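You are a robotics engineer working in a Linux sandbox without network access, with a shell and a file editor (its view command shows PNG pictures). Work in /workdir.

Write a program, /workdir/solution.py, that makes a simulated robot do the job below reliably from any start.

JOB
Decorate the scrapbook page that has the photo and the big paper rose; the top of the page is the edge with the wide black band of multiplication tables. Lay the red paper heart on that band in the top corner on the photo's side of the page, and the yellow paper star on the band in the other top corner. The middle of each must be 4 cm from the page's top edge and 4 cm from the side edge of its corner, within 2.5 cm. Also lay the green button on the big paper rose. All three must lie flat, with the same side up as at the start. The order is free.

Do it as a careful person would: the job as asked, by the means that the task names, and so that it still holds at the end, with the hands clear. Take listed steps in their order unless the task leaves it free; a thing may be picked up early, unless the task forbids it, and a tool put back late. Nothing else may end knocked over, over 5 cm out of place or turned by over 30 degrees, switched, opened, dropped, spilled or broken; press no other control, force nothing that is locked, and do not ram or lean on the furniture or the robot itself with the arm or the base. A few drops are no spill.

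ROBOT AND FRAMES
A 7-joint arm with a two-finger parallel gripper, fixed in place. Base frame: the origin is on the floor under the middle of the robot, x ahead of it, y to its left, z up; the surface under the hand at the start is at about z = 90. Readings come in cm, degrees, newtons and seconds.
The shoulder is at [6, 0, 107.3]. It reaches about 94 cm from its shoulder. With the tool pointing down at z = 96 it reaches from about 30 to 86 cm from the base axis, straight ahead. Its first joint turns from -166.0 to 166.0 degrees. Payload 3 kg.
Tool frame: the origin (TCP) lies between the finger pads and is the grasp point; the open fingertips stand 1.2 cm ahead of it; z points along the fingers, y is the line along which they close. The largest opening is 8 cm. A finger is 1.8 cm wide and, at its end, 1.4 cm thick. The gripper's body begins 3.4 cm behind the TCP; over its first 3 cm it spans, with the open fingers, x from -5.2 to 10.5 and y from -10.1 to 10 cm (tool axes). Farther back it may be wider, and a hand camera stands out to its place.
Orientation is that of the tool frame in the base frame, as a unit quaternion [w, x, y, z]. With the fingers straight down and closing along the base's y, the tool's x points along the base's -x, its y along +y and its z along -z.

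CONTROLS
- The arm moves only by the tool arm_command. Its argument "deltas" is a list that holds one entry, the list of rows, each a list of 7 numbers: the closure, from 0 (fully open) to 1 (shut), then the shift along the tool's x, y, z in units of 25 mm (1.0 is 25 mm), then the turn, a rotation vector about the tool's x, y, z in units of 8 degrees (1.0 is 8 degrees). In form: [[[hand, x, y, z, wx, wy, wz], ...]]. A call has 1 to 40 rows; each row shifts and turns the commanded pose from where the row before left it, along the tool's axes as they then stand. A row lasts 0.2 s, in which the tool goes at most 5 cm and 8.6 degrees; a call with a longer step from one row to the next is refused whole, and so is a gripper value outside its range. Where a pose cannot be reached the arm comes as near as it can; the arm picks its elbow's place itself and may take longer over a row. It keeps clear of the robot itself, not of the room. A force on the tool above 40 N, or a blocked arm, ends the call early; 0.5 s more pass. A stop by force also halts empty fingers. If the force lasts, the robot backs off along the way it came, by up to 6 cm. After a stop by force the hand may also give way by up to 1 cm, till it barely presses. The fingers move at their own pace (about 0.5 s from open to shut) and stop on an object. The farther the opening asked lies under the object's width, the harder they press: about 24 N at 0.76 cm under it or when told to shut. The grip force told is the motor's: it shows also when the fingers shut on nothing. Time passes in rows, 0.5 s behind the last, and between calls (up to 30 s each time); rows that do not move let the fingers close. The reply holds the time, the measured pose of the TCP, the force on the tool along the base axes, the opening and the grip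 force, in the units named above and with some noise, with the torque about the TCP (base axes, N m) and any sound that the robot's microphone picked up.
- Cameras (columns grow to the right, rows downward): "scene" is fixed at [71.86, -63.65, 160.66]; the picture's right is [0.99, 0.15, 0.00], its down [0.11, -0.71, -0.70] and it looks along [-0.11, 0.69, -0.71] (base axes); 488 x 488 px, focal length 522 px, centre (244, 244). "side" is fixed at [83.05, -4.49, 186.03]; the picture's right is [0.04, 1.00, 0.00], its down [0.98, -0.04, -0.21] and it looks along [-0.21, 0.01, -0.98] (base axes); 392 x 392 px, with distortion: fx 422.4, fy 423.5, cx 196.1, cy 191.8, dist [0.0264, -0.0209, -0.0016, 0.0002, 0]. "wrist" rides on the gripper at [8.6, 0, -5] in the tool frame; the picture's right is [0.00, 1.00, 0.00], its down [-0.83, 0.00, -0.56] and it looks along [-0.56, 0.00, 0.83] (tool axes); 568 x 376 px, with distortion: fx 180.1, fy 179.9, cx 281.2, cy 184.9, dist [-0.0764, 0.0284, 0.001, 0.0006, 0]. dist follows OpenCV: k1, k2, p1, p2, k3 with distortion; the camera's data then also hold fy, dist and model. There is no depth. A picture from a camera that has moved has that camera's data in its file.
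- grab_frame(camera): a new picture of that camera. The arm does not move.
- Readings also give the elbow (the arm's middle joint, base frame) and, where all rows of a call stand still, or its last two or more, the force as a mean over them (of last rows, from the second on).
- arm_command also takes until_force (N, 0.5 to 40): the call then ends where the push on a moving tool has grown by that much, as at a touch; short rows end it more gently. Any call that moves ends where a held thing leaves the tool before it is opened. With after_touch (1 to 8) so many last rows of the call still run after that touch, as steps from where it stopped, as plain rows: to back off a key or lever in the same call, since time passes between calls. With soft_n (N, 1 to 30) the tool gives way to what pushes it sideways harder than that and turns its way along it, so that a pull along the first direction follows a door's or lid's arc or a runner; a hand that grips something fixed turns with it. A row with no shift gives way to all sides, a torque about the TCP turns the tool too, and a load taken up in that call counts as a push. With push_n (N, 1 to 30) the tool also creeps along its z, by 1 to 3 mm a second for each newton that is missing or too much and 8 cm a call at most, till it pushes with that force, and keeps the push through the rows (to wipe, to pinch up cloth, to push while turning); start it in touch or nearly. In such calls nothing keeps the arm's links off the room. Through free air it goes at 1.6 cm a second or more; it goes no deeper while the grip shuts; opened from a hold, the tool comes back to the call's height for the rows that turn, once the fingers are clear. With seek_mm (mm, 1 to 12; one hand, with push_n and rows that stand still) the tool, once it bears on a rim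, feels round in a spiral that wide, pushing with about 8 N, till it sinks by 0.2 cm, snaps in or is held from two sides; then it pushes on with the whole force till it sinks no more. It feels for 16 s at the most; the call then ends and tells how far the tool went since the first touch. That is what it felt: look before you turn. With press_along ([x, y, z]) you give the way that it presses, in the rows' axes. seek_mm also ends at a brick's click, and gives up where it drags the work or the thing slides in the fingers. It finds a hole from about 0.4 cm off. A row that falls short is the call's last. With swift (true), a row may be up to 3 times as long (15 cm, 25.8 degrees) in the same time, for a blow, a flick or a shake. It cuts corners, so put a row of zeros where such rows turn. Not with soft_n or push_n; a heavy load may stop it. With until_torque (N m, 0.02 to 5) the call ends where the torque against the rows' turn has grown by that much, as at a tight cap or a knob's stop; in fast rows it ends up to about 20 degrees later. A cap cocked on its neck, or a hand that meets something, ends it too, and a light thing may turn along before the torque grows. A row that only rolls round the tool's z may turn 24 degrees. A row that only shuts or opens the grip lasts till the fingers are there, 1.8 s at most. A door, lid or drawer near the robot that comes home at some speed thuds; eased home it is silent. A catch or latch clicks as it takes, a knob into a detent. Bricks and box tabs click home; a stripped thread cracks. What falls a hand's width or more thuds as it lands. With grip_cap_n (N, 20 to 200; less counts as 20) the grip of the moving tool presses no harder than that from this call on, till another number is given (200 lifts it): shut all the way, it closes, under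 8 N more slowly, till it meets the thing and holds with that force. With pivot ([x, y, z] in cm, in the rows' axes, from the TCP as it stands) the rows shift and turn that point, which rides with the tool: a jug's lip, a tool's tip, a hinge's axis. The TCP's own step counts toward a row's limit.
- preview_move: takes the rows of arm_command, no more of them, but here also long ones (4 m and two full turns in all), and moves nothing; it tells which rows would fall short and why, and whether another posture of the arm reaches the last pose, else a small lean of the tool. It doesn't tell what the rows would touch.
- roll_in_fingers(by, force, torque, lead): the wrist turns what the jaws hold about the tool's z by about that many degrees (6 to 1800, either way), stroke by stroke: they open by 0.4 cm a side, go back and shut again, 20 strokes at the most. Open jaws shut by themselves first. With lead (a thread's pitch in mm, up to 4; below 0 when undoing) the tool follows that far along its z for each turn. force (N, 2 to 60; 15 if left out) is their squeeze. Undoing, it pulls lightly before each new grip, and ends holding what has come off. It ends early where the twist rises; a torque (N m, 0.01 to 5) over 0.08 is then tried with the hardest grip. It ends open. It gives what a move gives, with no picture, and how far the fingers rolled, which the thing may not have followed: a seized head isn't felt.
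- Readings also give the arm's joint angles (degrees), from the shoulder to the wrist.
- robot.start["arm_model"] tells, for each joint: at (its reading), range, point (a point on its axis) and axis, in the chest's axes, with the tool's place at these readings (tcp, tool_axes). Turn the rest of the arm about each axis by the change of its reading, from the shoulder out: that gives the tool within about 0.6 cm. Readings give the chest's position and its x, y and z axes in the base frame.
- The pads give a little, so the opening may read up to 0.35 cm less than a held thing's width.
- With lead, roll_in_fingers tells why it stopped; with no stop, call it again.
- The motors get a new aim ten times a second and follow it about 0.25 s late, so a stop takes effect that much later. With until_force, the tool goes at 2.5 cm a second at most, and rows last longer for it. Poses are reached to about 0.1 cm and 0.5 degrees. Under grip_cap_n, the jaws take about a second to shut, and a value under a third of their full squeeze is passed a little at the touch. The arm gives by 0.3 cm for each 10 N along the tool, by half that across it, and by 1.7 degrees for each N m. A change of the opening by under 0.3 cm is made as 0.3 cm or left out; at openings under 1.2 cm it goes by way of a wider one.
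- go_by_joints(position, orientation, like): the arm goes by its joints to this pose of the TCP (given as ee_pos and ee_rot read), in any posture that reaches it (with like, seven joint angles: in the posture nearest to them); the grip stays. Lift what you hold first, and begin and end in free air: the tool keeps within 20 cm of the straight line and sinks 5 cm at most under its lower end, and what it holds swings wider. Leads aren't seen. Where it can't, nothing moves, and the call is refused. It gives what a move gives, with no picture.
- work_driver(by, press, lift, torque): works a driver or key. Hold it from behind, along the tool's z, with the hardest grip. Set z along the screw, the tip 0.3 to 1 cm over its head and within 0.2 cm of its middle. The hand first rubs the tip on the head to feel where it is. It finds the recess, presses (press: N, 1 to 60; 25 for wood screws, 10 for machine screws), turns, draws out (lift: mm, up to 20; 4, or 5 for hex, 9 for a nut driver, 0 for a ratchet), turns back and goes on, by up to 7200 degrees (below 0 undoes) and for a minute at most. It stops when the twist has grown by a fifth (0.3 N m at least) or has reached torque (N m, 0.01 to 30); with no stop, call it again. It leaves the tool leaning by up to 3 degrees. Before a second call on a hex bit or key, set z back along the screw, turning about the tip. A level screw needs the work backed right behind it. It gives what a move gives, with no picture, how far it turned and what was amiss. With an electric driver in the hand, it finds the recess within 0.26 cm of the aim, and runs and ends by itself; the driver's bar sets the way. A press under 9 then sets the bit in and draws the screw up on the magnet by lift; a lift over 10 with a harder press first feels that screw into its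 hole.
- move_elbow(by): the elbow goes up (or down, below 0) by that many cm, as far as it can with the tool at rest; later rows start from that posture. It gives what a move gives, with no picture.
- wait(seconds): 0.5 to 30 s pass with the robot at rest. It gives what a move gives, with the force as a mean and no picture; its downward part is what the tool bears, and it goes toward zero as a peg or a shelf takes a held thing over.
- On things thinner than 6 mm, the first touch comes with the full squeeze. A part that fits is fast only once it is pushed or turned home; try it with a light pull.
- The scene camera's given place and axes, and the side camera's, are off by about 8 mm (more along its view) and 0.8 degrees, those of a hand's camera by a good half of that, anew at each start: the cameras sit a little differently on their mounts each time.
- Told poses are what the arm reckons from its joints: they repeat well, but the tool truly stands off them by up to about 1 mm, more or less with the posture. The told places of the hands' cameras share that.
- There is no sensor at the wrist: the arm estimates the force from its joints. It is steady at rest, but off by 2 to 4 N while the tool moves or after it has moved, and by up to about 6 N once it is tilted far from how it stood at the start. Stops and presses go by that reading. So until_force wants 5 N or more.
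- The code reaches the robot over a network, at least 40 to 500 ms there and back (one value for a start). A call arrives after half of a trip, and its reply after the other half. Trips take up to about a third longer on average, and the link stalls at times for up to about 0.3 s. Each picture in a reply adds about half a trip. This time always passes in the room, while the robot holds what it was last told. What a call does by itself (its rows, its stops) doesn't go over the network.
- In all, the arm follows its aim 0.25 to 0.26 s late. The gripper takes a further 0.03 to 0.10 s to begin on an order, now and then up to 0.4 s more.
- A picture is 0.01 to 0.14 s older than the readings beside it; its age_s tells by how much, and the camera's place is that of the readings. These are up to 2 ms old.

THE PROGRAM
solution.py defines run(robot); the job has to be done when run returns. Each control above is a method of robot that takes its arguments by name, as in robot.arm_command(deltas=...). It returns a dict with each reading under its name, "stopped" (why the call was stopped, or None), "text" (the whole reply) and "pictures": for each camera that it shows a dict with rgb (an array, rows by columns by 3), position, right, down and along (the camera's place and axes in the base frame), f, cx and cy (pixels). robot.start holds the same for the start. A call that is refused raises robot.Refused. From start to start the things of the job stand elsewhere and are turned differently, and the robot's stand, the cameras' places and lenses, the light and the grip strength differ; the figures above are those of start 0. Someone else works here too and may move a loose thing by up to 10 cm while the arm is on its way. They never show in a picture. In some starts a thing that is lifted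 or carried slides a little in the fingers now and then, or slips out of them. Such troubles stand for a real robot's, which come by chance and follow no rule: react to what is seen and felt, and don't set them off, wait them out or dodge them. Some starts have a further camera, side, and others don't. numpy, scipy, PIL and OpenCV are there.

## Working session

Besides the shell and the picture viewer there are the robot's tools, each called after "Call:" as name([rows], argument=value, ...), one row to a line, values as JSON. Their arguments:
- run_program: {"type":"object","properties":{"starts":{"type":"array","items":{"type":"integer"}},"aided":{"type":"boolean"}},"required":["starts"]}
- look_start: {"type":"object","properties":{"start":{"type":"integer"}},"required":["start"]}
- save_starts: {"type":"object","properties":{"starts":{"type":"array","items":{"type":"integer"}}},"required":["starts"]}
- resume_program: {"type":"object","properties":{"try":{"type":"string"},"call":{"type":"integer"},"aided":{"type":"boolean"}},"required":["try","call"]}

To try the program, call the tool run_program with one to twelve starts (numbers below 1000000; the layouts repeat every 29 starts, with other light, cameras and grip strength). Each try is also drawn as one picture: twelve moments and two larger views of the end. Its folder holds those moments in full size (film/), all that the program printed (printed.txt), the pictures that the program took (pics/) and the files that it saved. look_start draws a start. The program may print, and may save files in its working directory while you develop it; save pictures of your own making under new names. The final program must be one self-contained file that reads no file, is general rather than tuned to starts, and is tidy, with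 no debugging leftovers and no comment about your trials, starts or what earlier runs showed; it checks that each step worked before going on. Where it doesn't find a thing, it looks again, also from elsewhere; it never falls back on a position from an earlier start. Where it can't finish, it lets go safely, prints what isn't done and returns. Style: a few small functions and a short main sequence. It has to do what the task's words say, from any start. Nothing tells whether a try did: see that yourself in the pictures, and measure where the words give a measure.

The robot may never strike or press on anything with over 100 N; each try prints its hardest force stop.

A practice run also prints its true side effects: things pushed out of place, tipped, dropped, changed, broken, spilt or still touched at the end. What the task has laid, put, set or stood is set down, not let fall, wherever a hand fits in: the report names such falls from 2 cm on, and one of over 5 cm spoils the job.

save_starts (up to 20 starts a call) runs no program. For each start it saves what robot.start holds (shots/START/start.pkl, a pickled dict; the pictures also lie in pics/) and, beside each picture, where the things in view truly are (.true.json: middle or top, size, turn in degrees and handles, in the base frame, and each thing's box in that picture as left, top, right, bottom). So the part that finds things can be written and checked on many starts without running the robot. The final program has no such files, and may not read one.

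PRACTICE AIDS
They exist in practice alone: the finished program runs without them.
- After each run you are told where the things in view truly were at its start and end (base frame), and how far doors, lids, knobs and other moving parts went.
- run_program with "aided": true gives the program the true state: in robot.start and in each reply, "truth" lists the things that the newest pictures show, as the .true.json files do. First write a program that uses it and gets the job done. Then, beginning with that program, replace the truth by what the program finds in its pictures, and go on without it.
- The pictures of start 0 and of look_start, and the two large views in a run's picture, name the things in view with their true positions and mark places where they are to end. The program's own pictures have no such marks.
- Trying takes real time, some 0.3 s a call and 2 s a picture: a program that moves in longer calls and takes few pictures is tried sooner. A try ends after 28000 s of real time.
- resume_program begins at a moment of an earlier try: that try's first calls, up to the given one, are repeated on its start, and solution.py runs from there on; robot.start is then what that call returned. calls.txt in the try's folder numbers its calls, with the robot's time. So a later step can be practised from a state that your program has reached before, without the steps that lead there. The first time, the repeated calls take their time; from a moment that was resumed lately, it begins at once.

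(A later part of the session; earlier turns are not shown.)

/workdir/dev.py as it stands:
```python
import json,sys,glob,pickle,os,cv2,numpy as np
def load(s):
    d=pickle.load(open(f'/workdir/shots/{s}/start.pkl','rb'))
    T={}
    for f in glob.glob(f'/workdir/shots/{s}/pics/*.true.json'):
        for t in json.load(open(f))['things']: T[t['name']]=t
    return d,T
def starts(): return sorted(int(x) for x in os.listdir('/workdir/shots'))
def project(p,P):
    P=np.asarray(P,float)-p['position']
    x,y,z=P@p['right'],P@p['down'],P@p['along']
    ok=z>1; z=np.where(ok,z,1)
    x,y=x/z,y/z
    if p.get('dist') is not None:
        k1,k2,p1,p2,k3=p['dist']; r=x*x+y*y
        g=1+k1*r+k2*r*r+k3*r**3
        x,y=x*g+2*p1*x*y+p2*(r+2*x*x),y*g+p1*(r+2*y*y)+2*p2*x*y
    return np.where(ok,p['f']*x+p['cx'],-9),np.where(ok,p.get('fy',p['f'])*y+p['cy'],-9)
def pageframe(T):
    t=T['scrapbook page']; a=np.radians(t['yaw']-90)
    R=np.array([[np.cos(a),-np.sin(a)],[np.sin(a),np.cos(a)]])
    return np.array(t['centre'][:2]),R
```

View /workdir/m.png

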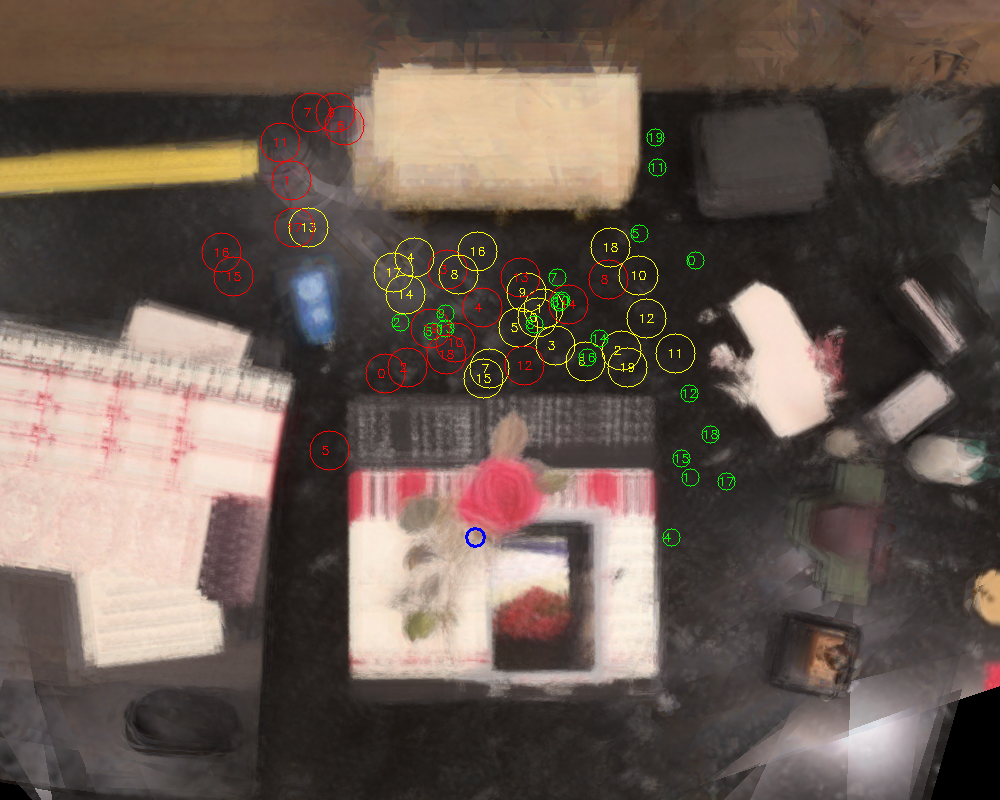

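```bash
cd /workdir
cat > lib.py <<'E'
import numpy as np, cv2, pickle
from scipy.spatial.transform import Rotation as Rot

def pose(r):
    w,x,y,z=r['ee_rot']
    return np.array(r['ee_pos'],float),Rot.from_quat([x,y,z,w]).as_matrix()
def down(yaw,tilt=0,roll=0):
    return Rot.from_euler('z',yaw,degrees=True).as_matrix()@np.diag([-1.,1,-1])@Rot.from_euler('YX',[tilt,roll],degrees=True).as_matrix()
class Arm:
    def __init__(s,robot):
        s.robot=robot; s.r=robot.start; s.hand=0.
    def rows(s,p1,R1,step,turn=8.0,start=None):
        p,R=start or pose(s.r)
        rv=Rot.from_matrix(R.T@R1).as_rotvec()
        n=int(max(1,np.ceil(np.linalg.norm(p1-p)/step),np.ceil(np.degrees(np.linalg.norm(rv))/turn)))
        out=[]
        for i in range(n):
            Ri=R@Rot.from_rotvec(rv*i/n).as_matrix()
            out.append([s.hand,*(Ri.T@(p1-p)/n/2.5),*(np.degrees(rv)/n/8)])
        return np.array(out).tolist()
    def go(s,p1,R1,step=4.0,**kw):
        rows=s.rows(np.array(p1,float),R1,step)
        for i in range(0,len(rows),40):
            s.r=s.robot.arm_command(deltas=[rows[i:i+40]],**kw)
            if s.r['stopped']: break
        return s.r
    def grip(s,h,n=1,**kw):
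        s.hand=h
        s.r=s.robot.arm_command(deltas=[[[h,0,0,0,0,0,0]]*n],**kw)
        return s.r
E
cat lib.py > solution.py; cat >> solution.py <<'E'
def run(robot):
    a=Arm(robot)
    log=[]
    r=a.go([55,0,120],down(0)); print(r['text']); print(r.keys(), list(r['pictures']))
    print(robot.preview_move(deltas=[a.rows(np.array([55,0,120.]),down(170),4)]))
    r=a.go([62,-32,132],down(-30))
    for yaw,tilt in [(-30,0),(-75,0),(-120,0),(-165,0),(-120,0),(0,0),(45,0),(90,0),(0,0)]:
        r=a.go([62,-32,132],down(yaw,tilt))
        f=robot.grab_frame(camera='scene')
        print(yaw,r['ee_pos'],r['joint angles'],r['stopped'])
        log.append((pose(r),f['pictures']['scene']))
    print(f['text'])
    pickle.dump(log,open('hand.pkl','wb'))
E
```

```text
(no output)
```

Call:
run_program(starts=[0], aided=true)

```text
start 0: the program ran to its end; ended at 27 s after 21 calls; force stops 0; side effects: none; picture: runs/002_start0/film.png
truly, at the start (base frame, cm): paper heart middle [62.4, -16.5, 90.1], turned -119.0 degrees; scrapbook page middle [80.0, -5.0, 90.0], turned 90.0 degrees; paper star middle [56.7, -1.2, 90.1], turned 36.0 degrees; button middle [51.0, 14.6, 90.1], turned 147.0 degrees; paper rose middle [78.9, -7.1, 90.3], turned 90.0 degrees; tags drawer middle [41.0, 2.9, 97.0], slid to 0.0 (shut 0.0, open 7.5); gems drawer middle [41.0, -5.0, 97.0], slid to 0.0 (shut 0.0, open 7.5); trim chest middle [40.3, -5.0, 95.2], turned 90.0 degrees; buttons drawer middle [41.0, -12.9, 97.0], slid to 0.0 (shut 0.0, open 7.5); scraps drawer middle [41.0, 2.9, 92.0], slid to 0.0 (shut 0.0, open 7.5); spares drawer middle [41.0, -5.0, 92.0], slid to 0.0 (shut 0.0, open 7.5); studs drawer middle [41.0, -12.9, 92.0], slid to 0.0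 (shut 0.0, open 7.5); hole punch lever middle [42.5, 20.1, 95.8], turned to -0.0 degrees (shut 0.0, open 16.0); hole punch middle [41.5, 20.0, 91.9], turned 95.0 degrees; tiny paper scrap middle [56.7, 15.6, 90.0], turned 90.0 degrees; checked paper scrap middle [62.0, 18.0, 90.2], turned 90.0 degrees
truly, at the end (base frame, cm): paper heart middle [62.4, -16.5, 90.1], turned -119.0 degrees; scrapbook page middle [80.0, -5.0, 90.0], turned 90.0 degrees; paper star middle [56.7, -1.2, 90.1], turned 36.0 degrees; button middle [51.0, 14.6, 90.1], turned 147.0 degrees; paper rose middle [78.9, -7.1, 90.3], turned 90.0 degrees; script paper middle [61.0, -36.4, 92.3], its own corners [[63.4, -43.3, 92.4], [66.7, -31.8, 92.5], [58.5, -29.5, 92.1], [55.3, -41.0, 91.6]], 100% lying open; label sheet middle [71.3, -42.3, 92.5], its own corners [[80.1, -59.2, 92.4], [85.2, -29.2, 92.5], [62.6, -25.3, 92.4], [57.4, -55.3, 92.2]], 100% lying open; tape runner middle [55.9, -23.2, 90.8], turned 12.0 degrees; grey scoring board middle [77.4, -43.4, 92.1], turned 87.0 degrees
truly, parts that move: tags drawer slides from 0 (shut) to 75 (open) mm: 0 at the start, 0 to 0 on the way, 0 at the end; gems drawer slides from 0 (shut) to 75 (open) mm: 0 at the start, 0 to 0 on the way, 0 at the end; buttons drawer slides from 0 (shut) to 75 (open) mm: 0 at the start, 0 to 0 on the way, 0 at the end; scraps drawer slides from 0 (shut) to 75 (open) mm: 0 at the start, 0 to 0 on the way, 0 at the end; spares drawer slides from 0 (shut) to 75 (open) mm: 0 at the start, 0 to 0 on the way, 0 at the end; studs drawer slides from 0 (shut) to 75 (open) mm: 0 at the start, 0 to 0 on the way, 0 at the end; hole punch lever turns from 0 (shut) to 16 (open) degrees: -0 at the start, -0 to -0 on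 the way, -0 at the end
', 'centre': [41.0, 2.9, 97.0], 'handles': [[47.1, 2.9, 97.0]], 'moves': 'slides', 'axis': [1.0, 0.0, 0.0], 'now': 0.0, 'shut_open': [0.0, 7.5]}, {'name': 'gems drawer', 'centre': [41.0, -5.0, 97.0], 'handles': [[47.1, -5.0, 97.0]], 'moves': 'slides', 'axis': [1.0, 0.0, 0.0], 'now': 0.0, 'shut_open': [0.0, 7.5]}, {'name': 'trim chest', 'centre': [40.3, -5.0, 95.2], 'size': [24.0, 11.0, 10.4], 'yaw': 90.0, 'tilt': 0, 'foot_top_z': [90.0, 100.4]}, {'name': 'buttons drawer', 'centre': [41.0, -12.9, 97.0], 'handles': [[47.1, -12.9, 97.0]], 'moves': 'slides', 'axis': [1.0, 0.0, 0.0], 'now': 0.0, 'shut_open': [0.0, 7.5]}, {'name': 'scraps drawer', 'centre': [41.0, 2.9, 92.0], 'handles': [[47.1, 2.9, 92.0]], 'moves': 'slides', 'axis': [1.0, 0.0, 0.0], 'now': 0.0, 'shut_open': [0.0, 7.5]}, {'name': 'spares drawer', 'centre': [41.0, -5.0, 92.0], 'handles': [[47.1, -5.0, 92.0]], 'moves': 'slides', 'axis': [1.0, 0.0, 0.0], 'now': 0.0, 'shut_open': [0.0, 7.5]}, {'name': 'studs drawer', 'centre': [41.0, -12.9, 92.0], 'handles': [[47.1, -12.9, 92.0]], 'moves': 'slides', 'axis': [1.0, 0.0, 0.0], 'now': 0.0, 'shut_open': [0.0, 7.5]}, {'name': 'hole punch lever', 'centre': [42.5, 20.1, 95.8], 'handles': [[45.2, 20.3, 97.2]], 'moves': 'turns', 'axis': [-0.09, 1.0, 0.0], 'pivot': [38.6, 19.8, 93.4], 'now': -0.0, 'shut_open': [0.0, 16.0]}, {'name': 'tiny paper scrap', 'centre': [56.7, 15.6, 90.0], 'size': [1.6, 1.4, 0.0], 'yaw': 90.0, 'tilt': 0, 'foot_top_z': [90.0, 90.0]}, {'name': 'checked paper scrap', 'centre': [62.0, 18.0, 90.2], 'size': [4.1, 5.3, 0.3], 'yaw': 90.0, 'tilt': 0, 'foot_top_z': [90.0, 90.3]}, {'name': 'curved paper scrap', 'centre': [64.8, 18.0, 90.2], 'size': [3.5, 2.8, 0.3], 'yaw': 90.0, 'tilt': 2, 'foot_top_z': [89.9, 90.4]}], 'pictures': {}}
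-30 [62.04, -31.95, 131.94] [-24.3, 36.1, -14.8, 27.8, 9.7, 117.0, -2.3] None
-75 [62.0, -31.99, 131.94] [-22.6, 34.2, -17.8, 31.5, 10.9, 115.3, 42.7] None
-120 [62.03, -32.02, 132.01] [-21.3, 35.2, -21.8, 30.1, 13.6, 116.0, 86.8] None
-165 [61.87, -31.8, 131.95] [-6.7, 56.7, -115.3, 31.9, 91.2, 130.6, 118.5] None
-120 [61.9, -31.99, 131.96] [-16.3, 60.5, -137.7, 25.0, 122.6, 136.0, 87.5] None
0 [62.02, -31.99, 131.93] [-14.9, 60.2, -134.0, 25.9, 117.9, 135.2, -41.1] None
45 [62.02, -31.92, 131.94] [-15.8, 59.4, -133.6, 23.9, 118.3, 134.8, -85.4] None
90 [62.0, -31.97, 131.96] [-16.4, 60.7, -138.9, 24.9, 123.7, 136.0, -130.2] None
0 [61.94, -31.94, 131.99] [-12.4, 60.9, -132.7, 29.4, 113.3, 135.3, -43.0] None
taken
```

```bash
cd /workdir; ls runs/002_start0 runs/002_start0/pics | head -40; cut -c1-400 runs/002_start0/printed.txt | head -30; head -8 runs/002_start0/calls.txt; python3 - <<'E'
import pickle,cv2,numpy as np
from dev import *
L=pickle.load(open('runs/002_start0/hand.pkl','rb'))
ims=[p['rgb'][...,::-1] for _,p in L]
cv2.imwrite('m.png',np.vstack([np.hstack([ims[i] for i in r]) for r in [(0,1,2),(3,6,7)]]))
E
```

```text
runs/002_start0:
calls.txt
film
film.png
hand.pkl
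pics
printed.txt
solution.py

runs/002_start0/pics:
000_scene.json
000_scene.png
000_side.json
000_side.png
000_wrist.json
000_wrist.png
005_scene.json
005_scene.png
007_scene.json
007_scene.png
009_scene.json
009_scene.png
011_scene.json
011_scene.png
013_scene.json
013_scene.png
015_scene.json
015_scene.png
017_scene.json
017_scene.png
019_scene.json
019_scene.png
021_scene.json
021_scene.png
t: 1.4
ee_pos: [55.03, -0.05, 120.08]
ee_rot: [-0.001, -0.001, 1.0, 0.0]
ft_force: [-1.2, -0.6, -0.8]
torque: [0.0, -0.12, -0.08]
gripper_width: 8.0
gripper_force: 0.1
joint angles: [0.0, -12.8, 0.0, 113.7, 0.0, 79.3, -0.1]
elbow: [6.99, 0.01, 139.91]
joints allow a turn about the tool's z of: [120.0, -210.0]
chest position: [-0.02, 0.0, 107.31]
chest axes: [[1.0, 0.0, 0.0001], [0.0, 1.0, 0.0], [-0.0001, 0.0, 1.0]]
dict_keys(['stopped', 'text', 't', 'ee_pos', 'ee_rot', 'ft_force', 'torque', 'gripper_width', 'gripper_force', 'joint angles', 'elbow', "joints allow a turn about the tool's z of", 'chest position', 'chest axes', 'truth', 'pictures']) []
{'stopped': None, 'text': 'every row is in reach', 'every row is in reach': '', 'truth': [{'name': 'paper heart', 'centre': [62.4, -16.5, 90.1], 'size': [3.7, 4.0, 0.3], 'yaw': -119.0, 'tilt': 0, 'foot_top_z': [90.0, 90.3]}, {'name': 'scrapbook page', 'centre': [80.0, -5.0, 90.0], 'size': [30.5, 30.2, 0.1], 'yaw': 90.0, 'tilt': 0, 'foot_top_z': [90.0, 90.1]}, {'name': 'paper star', 'centre': [56.7
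-30 [62.04, -31.95, 131.94] [-24.3, 36.1, -14.8, 27.8, 9.7, 117.0, -2.3] None
-75 [62.0, -31.99, 131.94] [-22.6, 34.2, -17.8, 31.5, 10.9, 115.3, 42.7] None
-120 [62.03, -32.02, 132.01] [-21.3, 35.2, -21.8, 30.1, 13.6, 116.0, 86.8] None
-165 [61.87, -31.8, 131.95] [-6.7, 56.7, -115.3, 31.9, 91.2, 130.6, 118.5] None
-120 [61.9, -31.99, 131.96] [-16.3, 60.5, -137.7, 25.0, 122.6, 136.0, 87.5] None
0 [62.02, -31.99, 131.93] [-14.9, 60.2, -134.0, 25.9, 117.9, 135.2, -41.1] None
45 [62.02, -31.92, 131.94] [-15.8, 59.4, -133.6, 23.9, 118.3, 134.8, -85.4] None
90 [62.0, -31.97, 131.96] [-16.4, 60.7, -138.9, 24.9, 123.7, 136.0, -130.2] None
0 [61.94, -31.94, 131.99] [-12.4, 60.9, -132.7, 29.4, 113.3, 135.3, -43.0] None
taken
1 1.4 s arm_command
2 1.5 s preview_move
3 4.1 s arm_command
4 5.0 s arm_command
5 5.1 s grab_frame
6 7.1 s arm_command
7 7.3 s grab_frame
8 9.2 s arm_command
```

View /workdir/m.png

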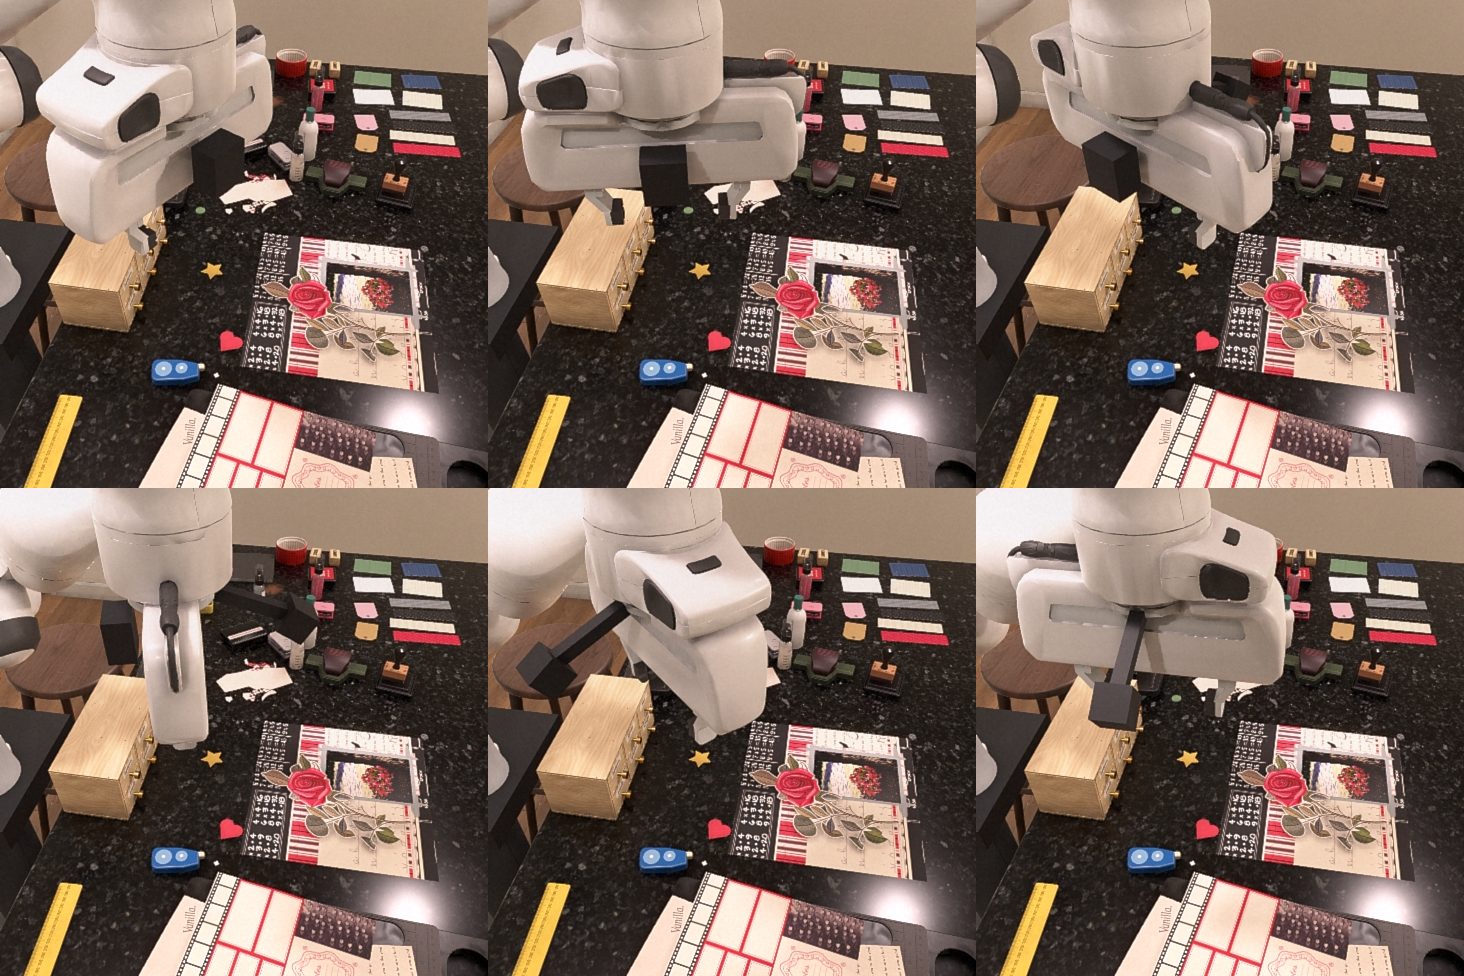

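```bash
cd /workdir; cat lib.py > solution.py; cat >> solution.py <<'E'
def run(robot):
    a=Arm(robot)
    log=[]
    c=robot.start['pictures']['scene']
    a.go([55,0,120],down(0))
    P=c['position']+45*c['along']+c['down']*6
    al,dn,ri=c['along'],c['down'],c['right']
    for X,Y in [(-ri,al),(al,ri)]:
        R=np.array([X,Y,np.cross(X,Y)]).T
        U,_,V=np.linalg.svd(R);R=U@V
        print(R.round(2))
        if R[2,2]>0: R=R@np.diag([1,-1,-1])
        a.grip(0.5)
        r=a.go(P,R);print(r['ee_pos'],r['stopped'],r['joint angles'])
        f=robot.grab_frame(camera='scene');log.append((pose(r),f['pictures']['scene']))
    pickle.dump(log,open('hand.pkl','wb'))
    a.go([55,0,120],down(0))
    for h in (0.5,1,0):
      a.grip(h,3)
      r=a.go([60,8,100],down(0)); r=a.go([60,8,93],down(0))
      r=a.go([60,8,89],down(0),step=0.2,until_force=6)
      print('hand',h,r['ee_pos'],r['ft_force'],r['stopped'],r['gripper_width'],r['t'])
      r=robot.wait(seconds=0.5);a.r=r;print(r['ee_pos'],r['ft_force'])
      a.go([60,8,94],down(0))
    a.grip(0.5,3)
    for yaw,x,ts in [(0,60,(15,30,40,50,60)),(180,53,(-15,-25,-35,-45))]:
        a.go([58,8,112],down(0)); a.go([58,8,112],down(yaw/2)); a.go([58,8,112],down(yaw))
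        for t in ts:
            a.go([x,8,100],down(yaw,t)); a.go([x,8,97],down(yaw,t))
            r=a.go([x,8,89.2],down(yaw,t),step=0.2,until_force=6)
            p,R=pose(r)
            print('tilt',t,r['ee_pos'],r['ft_force'],r['torque'],r['stopped'],R[2].round(3),r['joint angles'])
            a.go([x,8,100],down(yaw,t))
E
```

```text
(no output)
```

Call:
run_program(starts=[0])

```text
start 0: the program ran to its end; ended at 142 s after 69 calls; force stops 0; side effects: none; picture: runs/003_start0/film.png
truly, at the start (base frame, cm): paper heart middle [62.4, -16.5, 90.1], turned -119.0 degrees; scrapbook page middle [80.0, -5.0, 90.0], turned 90.0 degrees; paper star middle [56.7, -1.2, 90.1], turned 36.0 degrees; button middle [51.0, 14.6, 90.1], turned 147.0 degrees; paper rose middle [78.9, -7.1, 90.3], turned 90.0 degrees; tags drawer middle [41.0, 2.9, 97.0], slid to 0.0 (shut 0.0, open 7.5); gems drawer middle [41.0, -5.0, 97.0], slid to 0.0 (shut 0.0, open 7.5); trim chest middle [40.3, -5.0, 95.2], turned 90.0 degrees; buttons drawer middle [41.0, -12.9, 97.0], slid to 0.0 (shut 0.0, open 7.5); scraps drawer middle [41.0, 2.9, 92.0], slid to 0.0 (shut 0.0, open 7.5); spares drawer middle [41.0, -5.0, 92.0], slid to 0.0 (shut 0.0, open 7.5); studs drawer middle [41.0, -12.9, 92.0], slid to 0.0 (shut 0.0, open 7.5); hole punch lever middle [42.5, 20.1, 95.8], turned to -0.0 degrees (shut 0.0, open 16.0); hole punch middle [41.5, 20.0, 91.9], turned 95.0 degrees; tiny paper scrap middle [56.7, 15.6, 90.0], turned 90.0 degrees; checked paper scrap middle [62.0, 18.0, 90.2], turned 90.0 degrees
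truly, at the end (base frame, cm): paper heart middle [62.4, -16.5, 90.1], turned -119.0 degrees; scrapbook page middle [80.0, -5.0, 90.0], turned 90.0 degrees; paper star middle [56.7, -1.2, 90.1], turned 36.0 degrees; button middle [51.0, 14.6, 90.1], turned 147.0 degrees; paper rose middle [78.9, -7.1, 90.3], turned 90.0 degrees; tiny paper scrap middle [56.7, 15.6, 90.0], turned 90.0 degrees; tags drawer middle [41.0, 2.9, 97.0], slid to 0.0 (shut 0.0, open 7.5); scraps drawer middle [41.0, 2.9, 92.0], slid to 0.0 (shut 0.0, open 7.5); checked paper scrap middle [62.0, 18.0, 90.2], turned 90.0 degrees; hole punch lever middle [42.5, 20.1, 95.8], turned to -0.0 degrees (shut 0.0, open 16.0); gems drawer middle [41.0, -5.0, 97.0], slid to 0.0 (shut 0.0, open 7.5); curved paper scrap middle [64.8, 18.0, 90.2], turned 90.0 degrees; hole punch middle [41.5, 20.0, 91.9], turned 95.0 degrees; large paper scrap middle [61.2, 22.8, 90.2], turned 90.0 degrees; trim chest middle [40.3, -5.0, 95.2], turned 90.0 degrees; spares drawer middle [41.0, -5.0, 92.0], slid to 0.0 (shut 0.0, open 7.5)
truly, parts that move: tags drawer slides from 0 (shut) to 75 (open) mm: 0 at the start, 0 to 0 on the way, 0 at the end; gems drawer slides from 0 (shut) to 75 (open) mm: 0 at the start, 0 to 0 on the way, 0 at the end; buttons drawer slides from 0 (shut) to 75 (open) mm: 0 at the start, 0 to 0 on the way, 0 at the end; scraps drawer slides from 0 (shut) to 75 (open) mm: 0 at the start, 0 to 0 on the way, 0 at the end; spares drawer slides from 0 (shut) to 75 (open) mm: 0 at the start, 0 to 0 on the way, 0 at the end; studs drawer slides from 0 (shut) to 75 (open) mm: 0 at the start, 0 to 0 on the way, 0 at the end; hole punch lever turns from 0 (shut) to 16 (open) degrees: -0 at the start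, -0 to -0 on the way, -0 at the end; pearl mist pump slides from 0 (shut) to 5 (open) mm: -0 at the start, -0 to -0 on the way, -0 at the end
2, -1.0, -0.4] [0.19, -0.05, 0.19] stopped in row 31: the force on the tool changed by as much as was asked; the commanded pose now lies on the row's line, as far along as the tool got [ 0.258  0.    -0.966] [9.6, 19.0, -1.9, 115.1, 3.0, 60.7, 5.9]
tilt 30 [60.07, 7.99, 91.51] [0.5, -1.2, 0.5] [0.23, 0.06, 0.19] stopped in row 30: the force on the tool changed by as much as was asked; the commanded pose now lies on the row's line, as far along as the tool got [ 0.497 -0.002 -0.868] [8.5, 27.9, -1.5, 100.8, 4.2, 81.0, 5.2]
tilt 40 [60.13, 8.06, 91.51] [-2.0, 0.4, 0.3] [-0.14, 0.04, 0.41] stopped in row 30: the force on the tool changed by as much as was asked; the commanded pose now lies on the row's line, as far along as the tool got [ 0.641  0.004 -0.767] [7.6, 35.2, -1.0, 89.9, 5.0, 94.6, 5.0]
tilt 50 [59.94, 8.0, 91.49] [0.0, -0.7, 0.1] [0.13, 0.15, 0.28] stopped in row 30: the force on the tool changed by as much as was asked; the commanded pose now lies on the row's line, as far along as the tool got [ 0.767 -0.002 -0.642] [6.8, 43.1, -0.6, 78.8, 5.4, 107.9, 5.5]
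tilt 60 [59.94, 8.03, 92.29] [-1.1, -0.8, 1.4] [0.11, 0.08, 0.36] stopped in row 26: the force on the tool changed by as much as was asked; the commanded pose now lies on the row's line, as far along as the tool got [ 0.864  0.    -0.504] [6.0, 51.6, 0.0, 65.6, 6.1, 122.3, 6.4]
tilt -15 [52.97, 7.99, 91.43] [-0.8, -1.9, 0.9] [0.1, -0.01, 0.14] stopped in row 31: the force on the tool changed by as much as was asked; the commanded pose now lies on the row's line, as far along as the tool got [-0.26   0.004 -0.966] [14.4, 9.0, -5.4, 130.0, 3.6, 56.1, -173.4]
tilt -25 [53.03, 8.05, 91.48] [-1.0, -0.4, 1.4] [-0.11, 0.1, 0.26] stopped in row 29: the force on the tool changed by as much as was asked; the commanded pose now lies on the row's line, as far along as the tool got [-0.422 -0.002 -0.907] [12.8, 14.4, -4.5, 121.7, 5.0, 68.8, -174.8]
tilt -35 [53.01, 7.99, 91.52] [-1.0, -0.3, 0.3] [0.06, 0.08, 0.37] stopped in row 31: the force on the tool changed by as much as was asked; the commanded pose now lies on the row's line, as far along as the tool got [-0.576 -0.004 -0.817] [10.7, 20.5, -3.2, 113.2, 5.7, 81.3, -175.4]
tilt -45 [53.04, 7.99, 93.28] [0.0, -1.5, 0.0] [0.0, 0.08, 0.22] stopped in row 20: the force on the tool changed by as much as was asked; the commanded pose now lies on the row's line, as far along as the tool got [-0.706 -0.003 -0.708] [8.9, 25.5, -1.8, 104.1, 5.8, 95.1, -175.0]
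```

```bash
cd /workdir; cut -c1-200 runs/003_start0/printed.txt | head -16; python3 - <<'E'
import pickle,cv2,numpy as np
from dev import *
L=pickle.load(open('runs/003_start0/hand.pkl','rb'))
out=[]
for k,((p,R),c) in enumerate(L):
    res=0.03
    a,z=np.meshgrid(np.arange(-13,13,res),np.arange(-20,3,res))
    P=p+a[...,None]*R[:,k]+z[...,None]*R[:,2]
    u,v=project(c,P)
    im=cv2.remap(c['rgb'][...,::-1].copy(),u.astype('f4')-.5,v.astype('f4')-.5,cv2.INTER_CUBIC)
    im=(255*(im/255.)**.6).astype('u1')
    for i in range(-12,13,2):
        x=int((i+13)/res);cv2.line(im,(x,0),(x,999),(0,255,0) if i else (0,0,255),1);cv2.putText(im,str(i),(x+2,12),0,.45,(255,0,0),1)
    for i in range(-18,3,2):
        y=int((i+20)/res);cv2.line(im,(0,y),(999,y),(0,255,0) if i else (0,0,255),1);cv2.putText(im,str(i),(2,y-2),0,.45,(255,0,0),1)
    out.append(im)
cv2.imwrite('m.png',np.hstack(out))
E
```

```text
[[-0.99 -0.11  0.11]
 [-0.15  0.69 -0.71]
 [-0.   -0.71 -0.7 ]]
[67.71, -36.7, 124.31] None [-13.0, 15.1, -12.0, 85.6, -40.6, 59.0, -17.5]
[[-0.11  0.99  0.11]
 [ 0.69  0.15 -0.71]
 [-0.71  0.   -0.7 ]]
[67.72, -36.83, 124.31] None [-7.0, 15.4, -19.2, 86.0, -38.8, 57.6, 71.7]
hand 0.5 [60.04, 8.02, 91.24] [-1.2, -0.7, 0.4] stopped in row 12: the force on the tool changed by as much as was asked; the commanded pose now lies on the row's line, as far along as the tool got 4.
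[60.04, 8.02, 91.25] [-1.1, -0.6, -0.1]
hand 1 [60.0, 8.04, 91.24] [-0.7, -1.3, 1.0] stopped in row 11: the force on the tool changed by as much as was asked; the commanded pose now lies on the row's line, as far along as the tool got 0.0 3
[60.01, 8.04, 91.24] [-0.1, -1.3, 0.3]
hand 0 [60.07, 8.02, 91.22] [-1.0, -1.4, 0.4] stopped in row 12: the force on the tool changed by as much as was asked; the commanded pose now lies on the row's line, as far along as the tool got 7.98
[60.07, 8.01, 91.22] [-1.0, -1.3, -0.1]
tilt 15 [60.02, 8.0, 91.4] [-1.2, -1.0, -0.4] [0.19, -0.05, 0.19] stopped in row 31: the force on the tool changed by as much as was asked; the commanded pose now lies on the row's line, as far along 
tilt 30 [60.07, 7.99, 91.51] [0.5, -1.2, 0.5] [0.23, 0.06, 0.19] stopped in row 30: the force on the tool changed by as much as was asked; the commanded pose now lies on the row's line, as far along a
```

View /workdir/m.png

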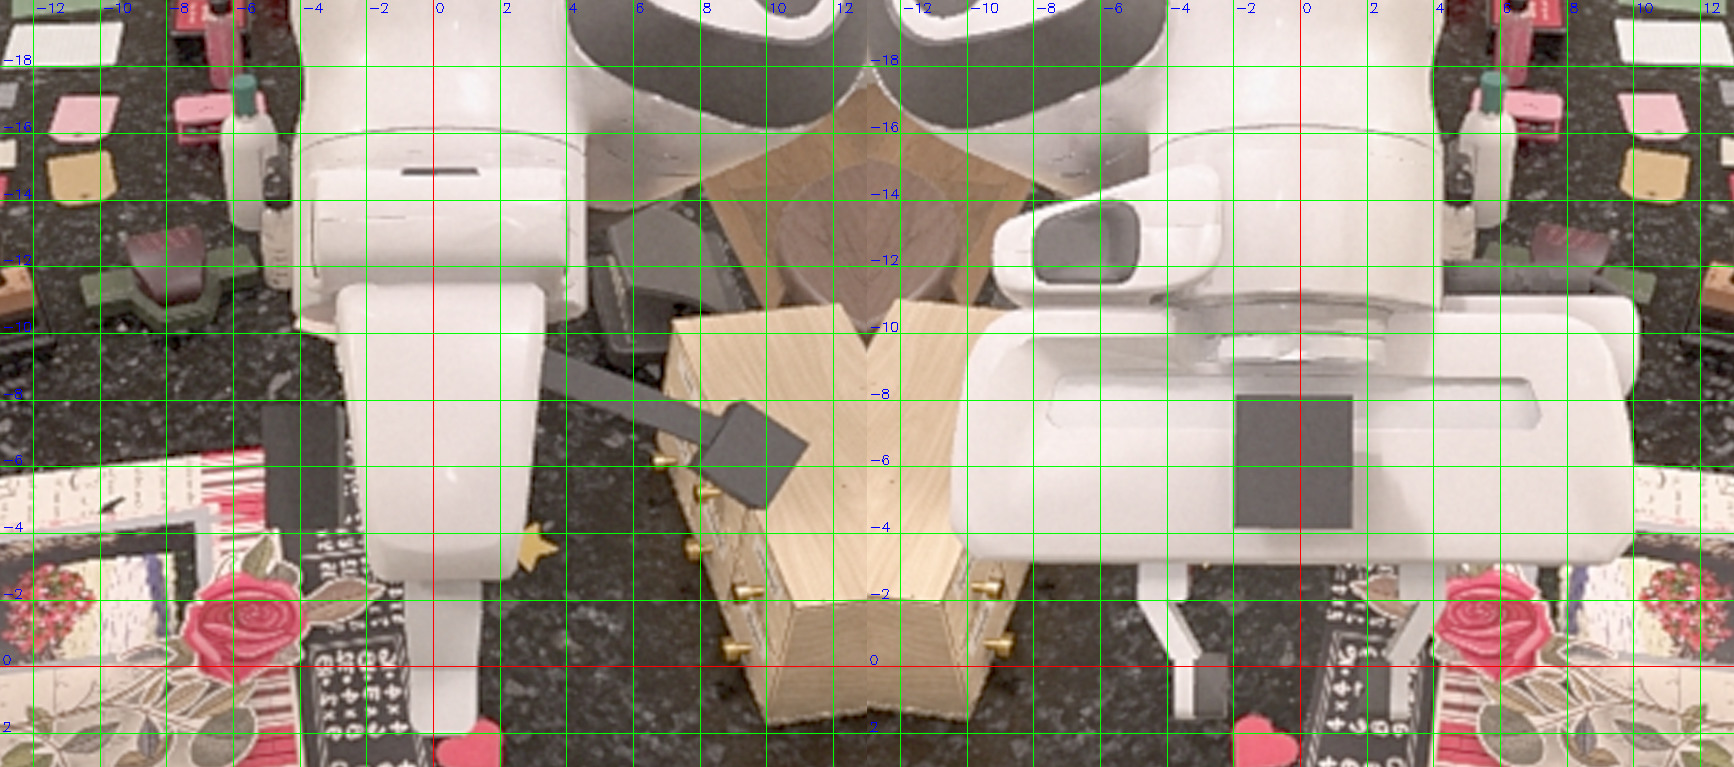

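```bash
cd /workdir
cat lib.py > solution.py; cat >> solution.py <<'E'
def run(robot):
    a=Arm(robot)
    T={t['name']:t for t in robot.start['truth']}
    t=T['scrapbook page']; an=t['yaw']-90; c=np.array(t['centre']); Rp=Rot.from_euler('z',an,degrees=True).as_matrix()
    log=[]
    p,R=pose(a.r); a.go([p[0],p[1],118],R)
    def view(X,Y,h,yaw,tilt):
        R=down(an+yaw,tilt); cam=c+Rp@[X,Y,h]
        r=a.go(cam-R@[8.6,0,-5],R)
        f=robot.grab_frame(camera='wrist')
        print(X,Y,h,yaw,tilt,r['stopped'],np.round(pose(f)[0]-(cam-R@[8.6,0,-5]),2),f['joint angles'])
        log.append(dict(tag=(X,Y,h,yaw,tilt),pose=pose(f),pic=f['pictures']['wrist'],w=f['gripper_width']))
    view(-25,0,32,0,15); view(-15,0,28,0,15); view(-15,-12,28,50,15); view(-15,12,28,-50,15)
    for i,X in enumerate((-22,-30,-38,-46)):
        for Y in (-24,-16,-8,0,8,16,24)[::1 if i%2 else -1]:
            view(X,Y,25,0,20)
    pickle.dump((log,T,{k:v for k,v in robot.start['pictures'].items()}),open('views.pkl','wb'))
E
```

```text
(no output)
```

Call:
run_program(starts=[19,6], aided=true)

```text
start 19: the program crashed; ended at 2 s after 3 calls; force stops 0; side effects: none; picture: runs/004_start19/film.png
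truly, at the start (base frame, cm): paper heart middle [52.9, -12.0, 90.1], turned -153.0 degrees; scrapbook page middle [75.0, -5.0, 90.0], turned 90.0 degrees; paper star middle [56.8, 7.7, 90.1], turned 89.0 degrees; button middle [33.8, 10.5, 90.1], turned 132.0 degrees; paper rose middle [73.9, -7.1, 90.3], turned 90.0 degrees; gems drawer middle [36.0, -5.0, 97.0], slid to 0.0 (shut 0.0, open 7.5); tags drawer middle [36.0, 2.9, 97.0], slid to 0.0 (shut 0.0, open 7.5); trim chest middle [35.4, -5.0, 95.2], turned 90.0 degrees; buttons drawer middle [36.0, -12.8, 97.0], slid to 0.0 (shut 0.0, open 7.5); spares drawer middle [36.0, -5.0, 92.0], slid to 0.0 (shut 0.0, open 7.5); scraps drawer middle [36.0, 2.9, 92.0], slid to 0.0 (shut 0.0, open 7.5); studs drawer middle [36.0, -12.8, 92.0], slid to 0.0 (shut 0.0, open 7.5); hole punch lever middle [37.5, 20.1, 95.8], turned to -0.0 degrees (shut 0.0, open 16.0); hole punch middle [36.5, 20.0, 91.9], turned 95.0 degrees; tiny paper scrap middle [51.7, 15.6, 90.0], turned 90.0 degrees; tape runner middle [50.9, -23.2, 90.8], turned 12.0 degrees
truly, at the end (base frame, cm): paper heart middle [52.9, -12.0, 90.1], turned -153.0 degrees; scrapbook page middle [75.0, -5.0, 90.0], turned 90.0 degrees; paper star middle [56.8, 7.7, 90.1], turned 89.0 degrees; button middle [33.8, 10.5, 90.1], turned 132.0 degrees; paper rose middle [73.9, -7.1, 90.3], turned 90.0 degrees; gems drawer middle [36.0, -5.0, 97.0], slid to 0.0 (shut 0.0, open 7.5); buttons drawer middle [36.0, -12.8, 97.0], slid to 0.0 (shut 0.0, open 7.5); tags drawer middle [36.0, 2.9, 97.0], slid to 0.0 (shut 0.0, open 7.5); trim chest middle [35.4, -5.0, 95.2], turned 90.0 degrees; tape runner middle [50.9, -23.2, 90.8], turned 12.0 degrees; spares drawer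 middle [36.0, -5.0, 92.0], slid to 0.0 (shut 0.0, open 7.5); studs drawer middle [36.0, -12.8, 92.0], slid to 0.0 (shut 0.0, open 7.5); scraps drawer middle [36.0, 2.9, 92.0], slid to 0.0 (shut 0.0, open 7.5); tiny paper scrap middle [51.7, 15.6, 90.0], turned 90.0 degrees; checked paper scrap middle [57.0, 18.0, 90.2], turned 90.0 degrees; park photo middle [79.8, -0.8, 90.1], turned 90.0 degrees
truly, parts that move: gems drawer slides from 0 (shut) to 75 (open) mm: 0 at the start, 0 to 0 on the way, 0 at the end; tags drawer slides from 0 (shut) to 75 (open) mm: 0 at the start, 0 to 0 on the way, 0 at the end; buttons drawer slides from 0 (shut) to 75 (open) mm: 0 at the start, 0 to 0 on the way, 0 at the end; spares drawer slides from 0 (shut) to 75 (open) mm: 0 at the start, 0 to 0 on the way, 0 at the end; scraps drawer slides from 0 (shut) to 75 (open) mm: 0 at the start, 0 to 0 on the way, 0 at the end; studs drawer slides from 0 (shut) to 75 (open) mm: 0 at the start, 0 to 0 on the way, 0 at the end; hole punch lever turns from 0 (shut) to 16 (open) degrees: -0 at the start, -0 to -0 on the way, -0 at the end
Traceback (most recent call last):
  File "solution.py", line 43, in run
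    view(-25,0,32,0,15); view(-15,0,28,0,15); view(-15,-12,28,50,15); view(-15,12,28,-50,15)
    ~~~~^^^^^^^^^^^^^^^
  File "solution.py", line 41, in view
    print(X,Y,h,yaw,tilt,r['stopped'],np.round(pose(f)[0]-(cam-R@[8.6,0,-5]),2),f['joint angles'])
                                               ~~~~^^^
  File "solution.py", line 5, in pose
    w,x,y,z=r['ee_rot']
            ~^^^^^^^^^^
KeyError: 'ee_rot'

start 6: the program crashed; ended at 4 s after 3 calls; force stops 0; side effects: none; picture: runs/004_start6/film.png
truly, at the start (base frame, cm): paper heart middle [37.6, 15.6, 90.1], turned 130.0 degrees; scrapbook page middle [56.6, 56.6, 90.0], turned 135.0 degrees; paper star middle [37.2, 49.3, 90.1], turned 85.0 degrees; button middle [45.9, 36.4, 90.1], turned 102.0 degrees; paper rose middle [57.3, 54.3, 90.3], turned 135.0 degrees; tags drawer middle [23.4, 34.5, 97.0], slid to 0.0 (shut 0.0, open 7.5); gems drawer middle [29.0, 29.0, 97.0], slid to 0.0 (shut 0.0, open 7.5); trim chest middle [28.5, 28.5, 95.2], turned 135.0 degrees; buttons drawer middle [34.5, 23.4, 97.0], slid to 0.0 (shut 0.0, open 7.5); scraps drawer middle [23.4, 34.5, 92.0], slid to 0.0 (shut 0.0, open 7.5); spares drawer middle [29.0, 29.0, 92.0], slid to 0.0 (shut 0.0, open 7.5); studs drawer middle [34.5, 23.4, 92.0], slid to 0.0 (shut 0.0, open 7.5); hole punch lever middle [12.3, 47.8, 95.8], turned to -0.0 degrees (shut 0.0, open 16.0); tiny paper scrap middle [25.6, 54.7, 90.0], turned 135.0 degrees; hole punch middle [11.7, 47.0, 91.9], turned 140.0 degrees; checked paper scrap middle [27.6, 60.1, 90.2], turned 135.0 degrees
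truly, at the end (base frame, cm): paper heart middle [37.6, 15.6, 90.1], turned 130.0 degrees; scrapbook page middle [56.6, 56.6, 90.0], turned 135.0 degrees; paper star middle [37.2, 49.3, 90.1], turned 85.0 degrees; button middle [45.9, 36.4, 90.1], turned 102.0 degrees; paper rose middle [57.3, 54.3, 90.3], turned 135.0 degrees; gems drawer middle [29.0, 29.0, 97.0], slid to 0.0 (shut 0.0, open 7.5); buttons drawer middle [34.5, 23.4, 97.0], slid to 0.0 (shut 0.0, open 7.5); tags drawer middle [23.4, 34.5, 97.0], slid to 0.0 (shut 0.0, open 7.5); trim chest middle [28.5, 28.5, 95.2], turned 135.0 degrees; tape runner middle [52.4, 26.6, 90.8], turned 57.0 degrees; spares drawer middle [29.0, 29.0, 92.0], slid to 0.0 (shut 0.0, open 7.5); studs drawer middle [34.5, 23.4, 92.0], slid to 0.0 (shut 0.0, open 7.5); scraps drawer middle [23.4, 34.5, 92.0], slid to 0.0 (shut 0.0, open 7.5); tiny paper scrap middle [25.6, 54.7, 90.0], turned 135.0 degrees; checked paper scrap middle [27.6, 60.1, 90.2], turned 135.0 degrees; park photo middle [57.0, 62.9, 90.1], turned 135.0 degrees
truly, parts that move: tags drawer slides from 0 (shut) to 75 (open) mm: 0 at the start, 0 to 0 on the way, 0 at the end; gems drawer slides from 0 (shut) to 75 (open) mm: 0 at the start, 0 to 0 on the way, 0 at the end; buttons drawer slides from 0 (shut) to 75 (open) mm: 0 at the start, 0 to 0 on the way, 0 at the end; scraps drawer slides from 0 (shut) to 75 (open) mm: 0 at the start, 0 to 0 on the way, 0 at the end; spares drawer slides from 0 (shut) to 75 (open) mm: 0 at the start, 0 to 0 on the way, 0 at the end; studs drawer slides from 0 (shut) to 75 (open) mm: 0 at the start, 0 to 0 on the way, 0 at the end; hole punch lever turns from 0 (shut) to 16 (open) degrees: -0 at the start, -0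 to -0 on the way, -0 at the end
Traceback (most recent call last):
  File "solution.py", line 43, in run
    view(-25,0,32,0,15); view(-15,0,28,0,15); view(-15,-12,28,50,15); view(-15,12,28,-50,15)
    ~~~~^^^^^^^^^^^^^^^
  File "solution.py", line 41, in view
    print(X,Y,h,yaw,tilt,r['stopped'],np.round(pose(f)[0]-(cam-R@[8.6,0,-5]),2),f['joint angles'])
                                               ~~~~^^^
  File "solution.py", line 5, in pose
    w,x,y,z=r['ee_rot']
            ~^^^^^^^^^^
KeyError: 'ee_rot'
```

```bash
cd /workdir; sed -i "s/pose(f)/pose(r)/g; s/f\['joint angles'\]/r['joint angles']/; s/f\['gripper_width'\]/r['gripper_width']/" solution.py; sed -i "s/^    pickle.dump((log,T/    print('.'*3000)\n    pickle.dump((log,T/" solution.py; sed -i "/'\.'\*3000/d" solution.py
```

```text
(no output)
```

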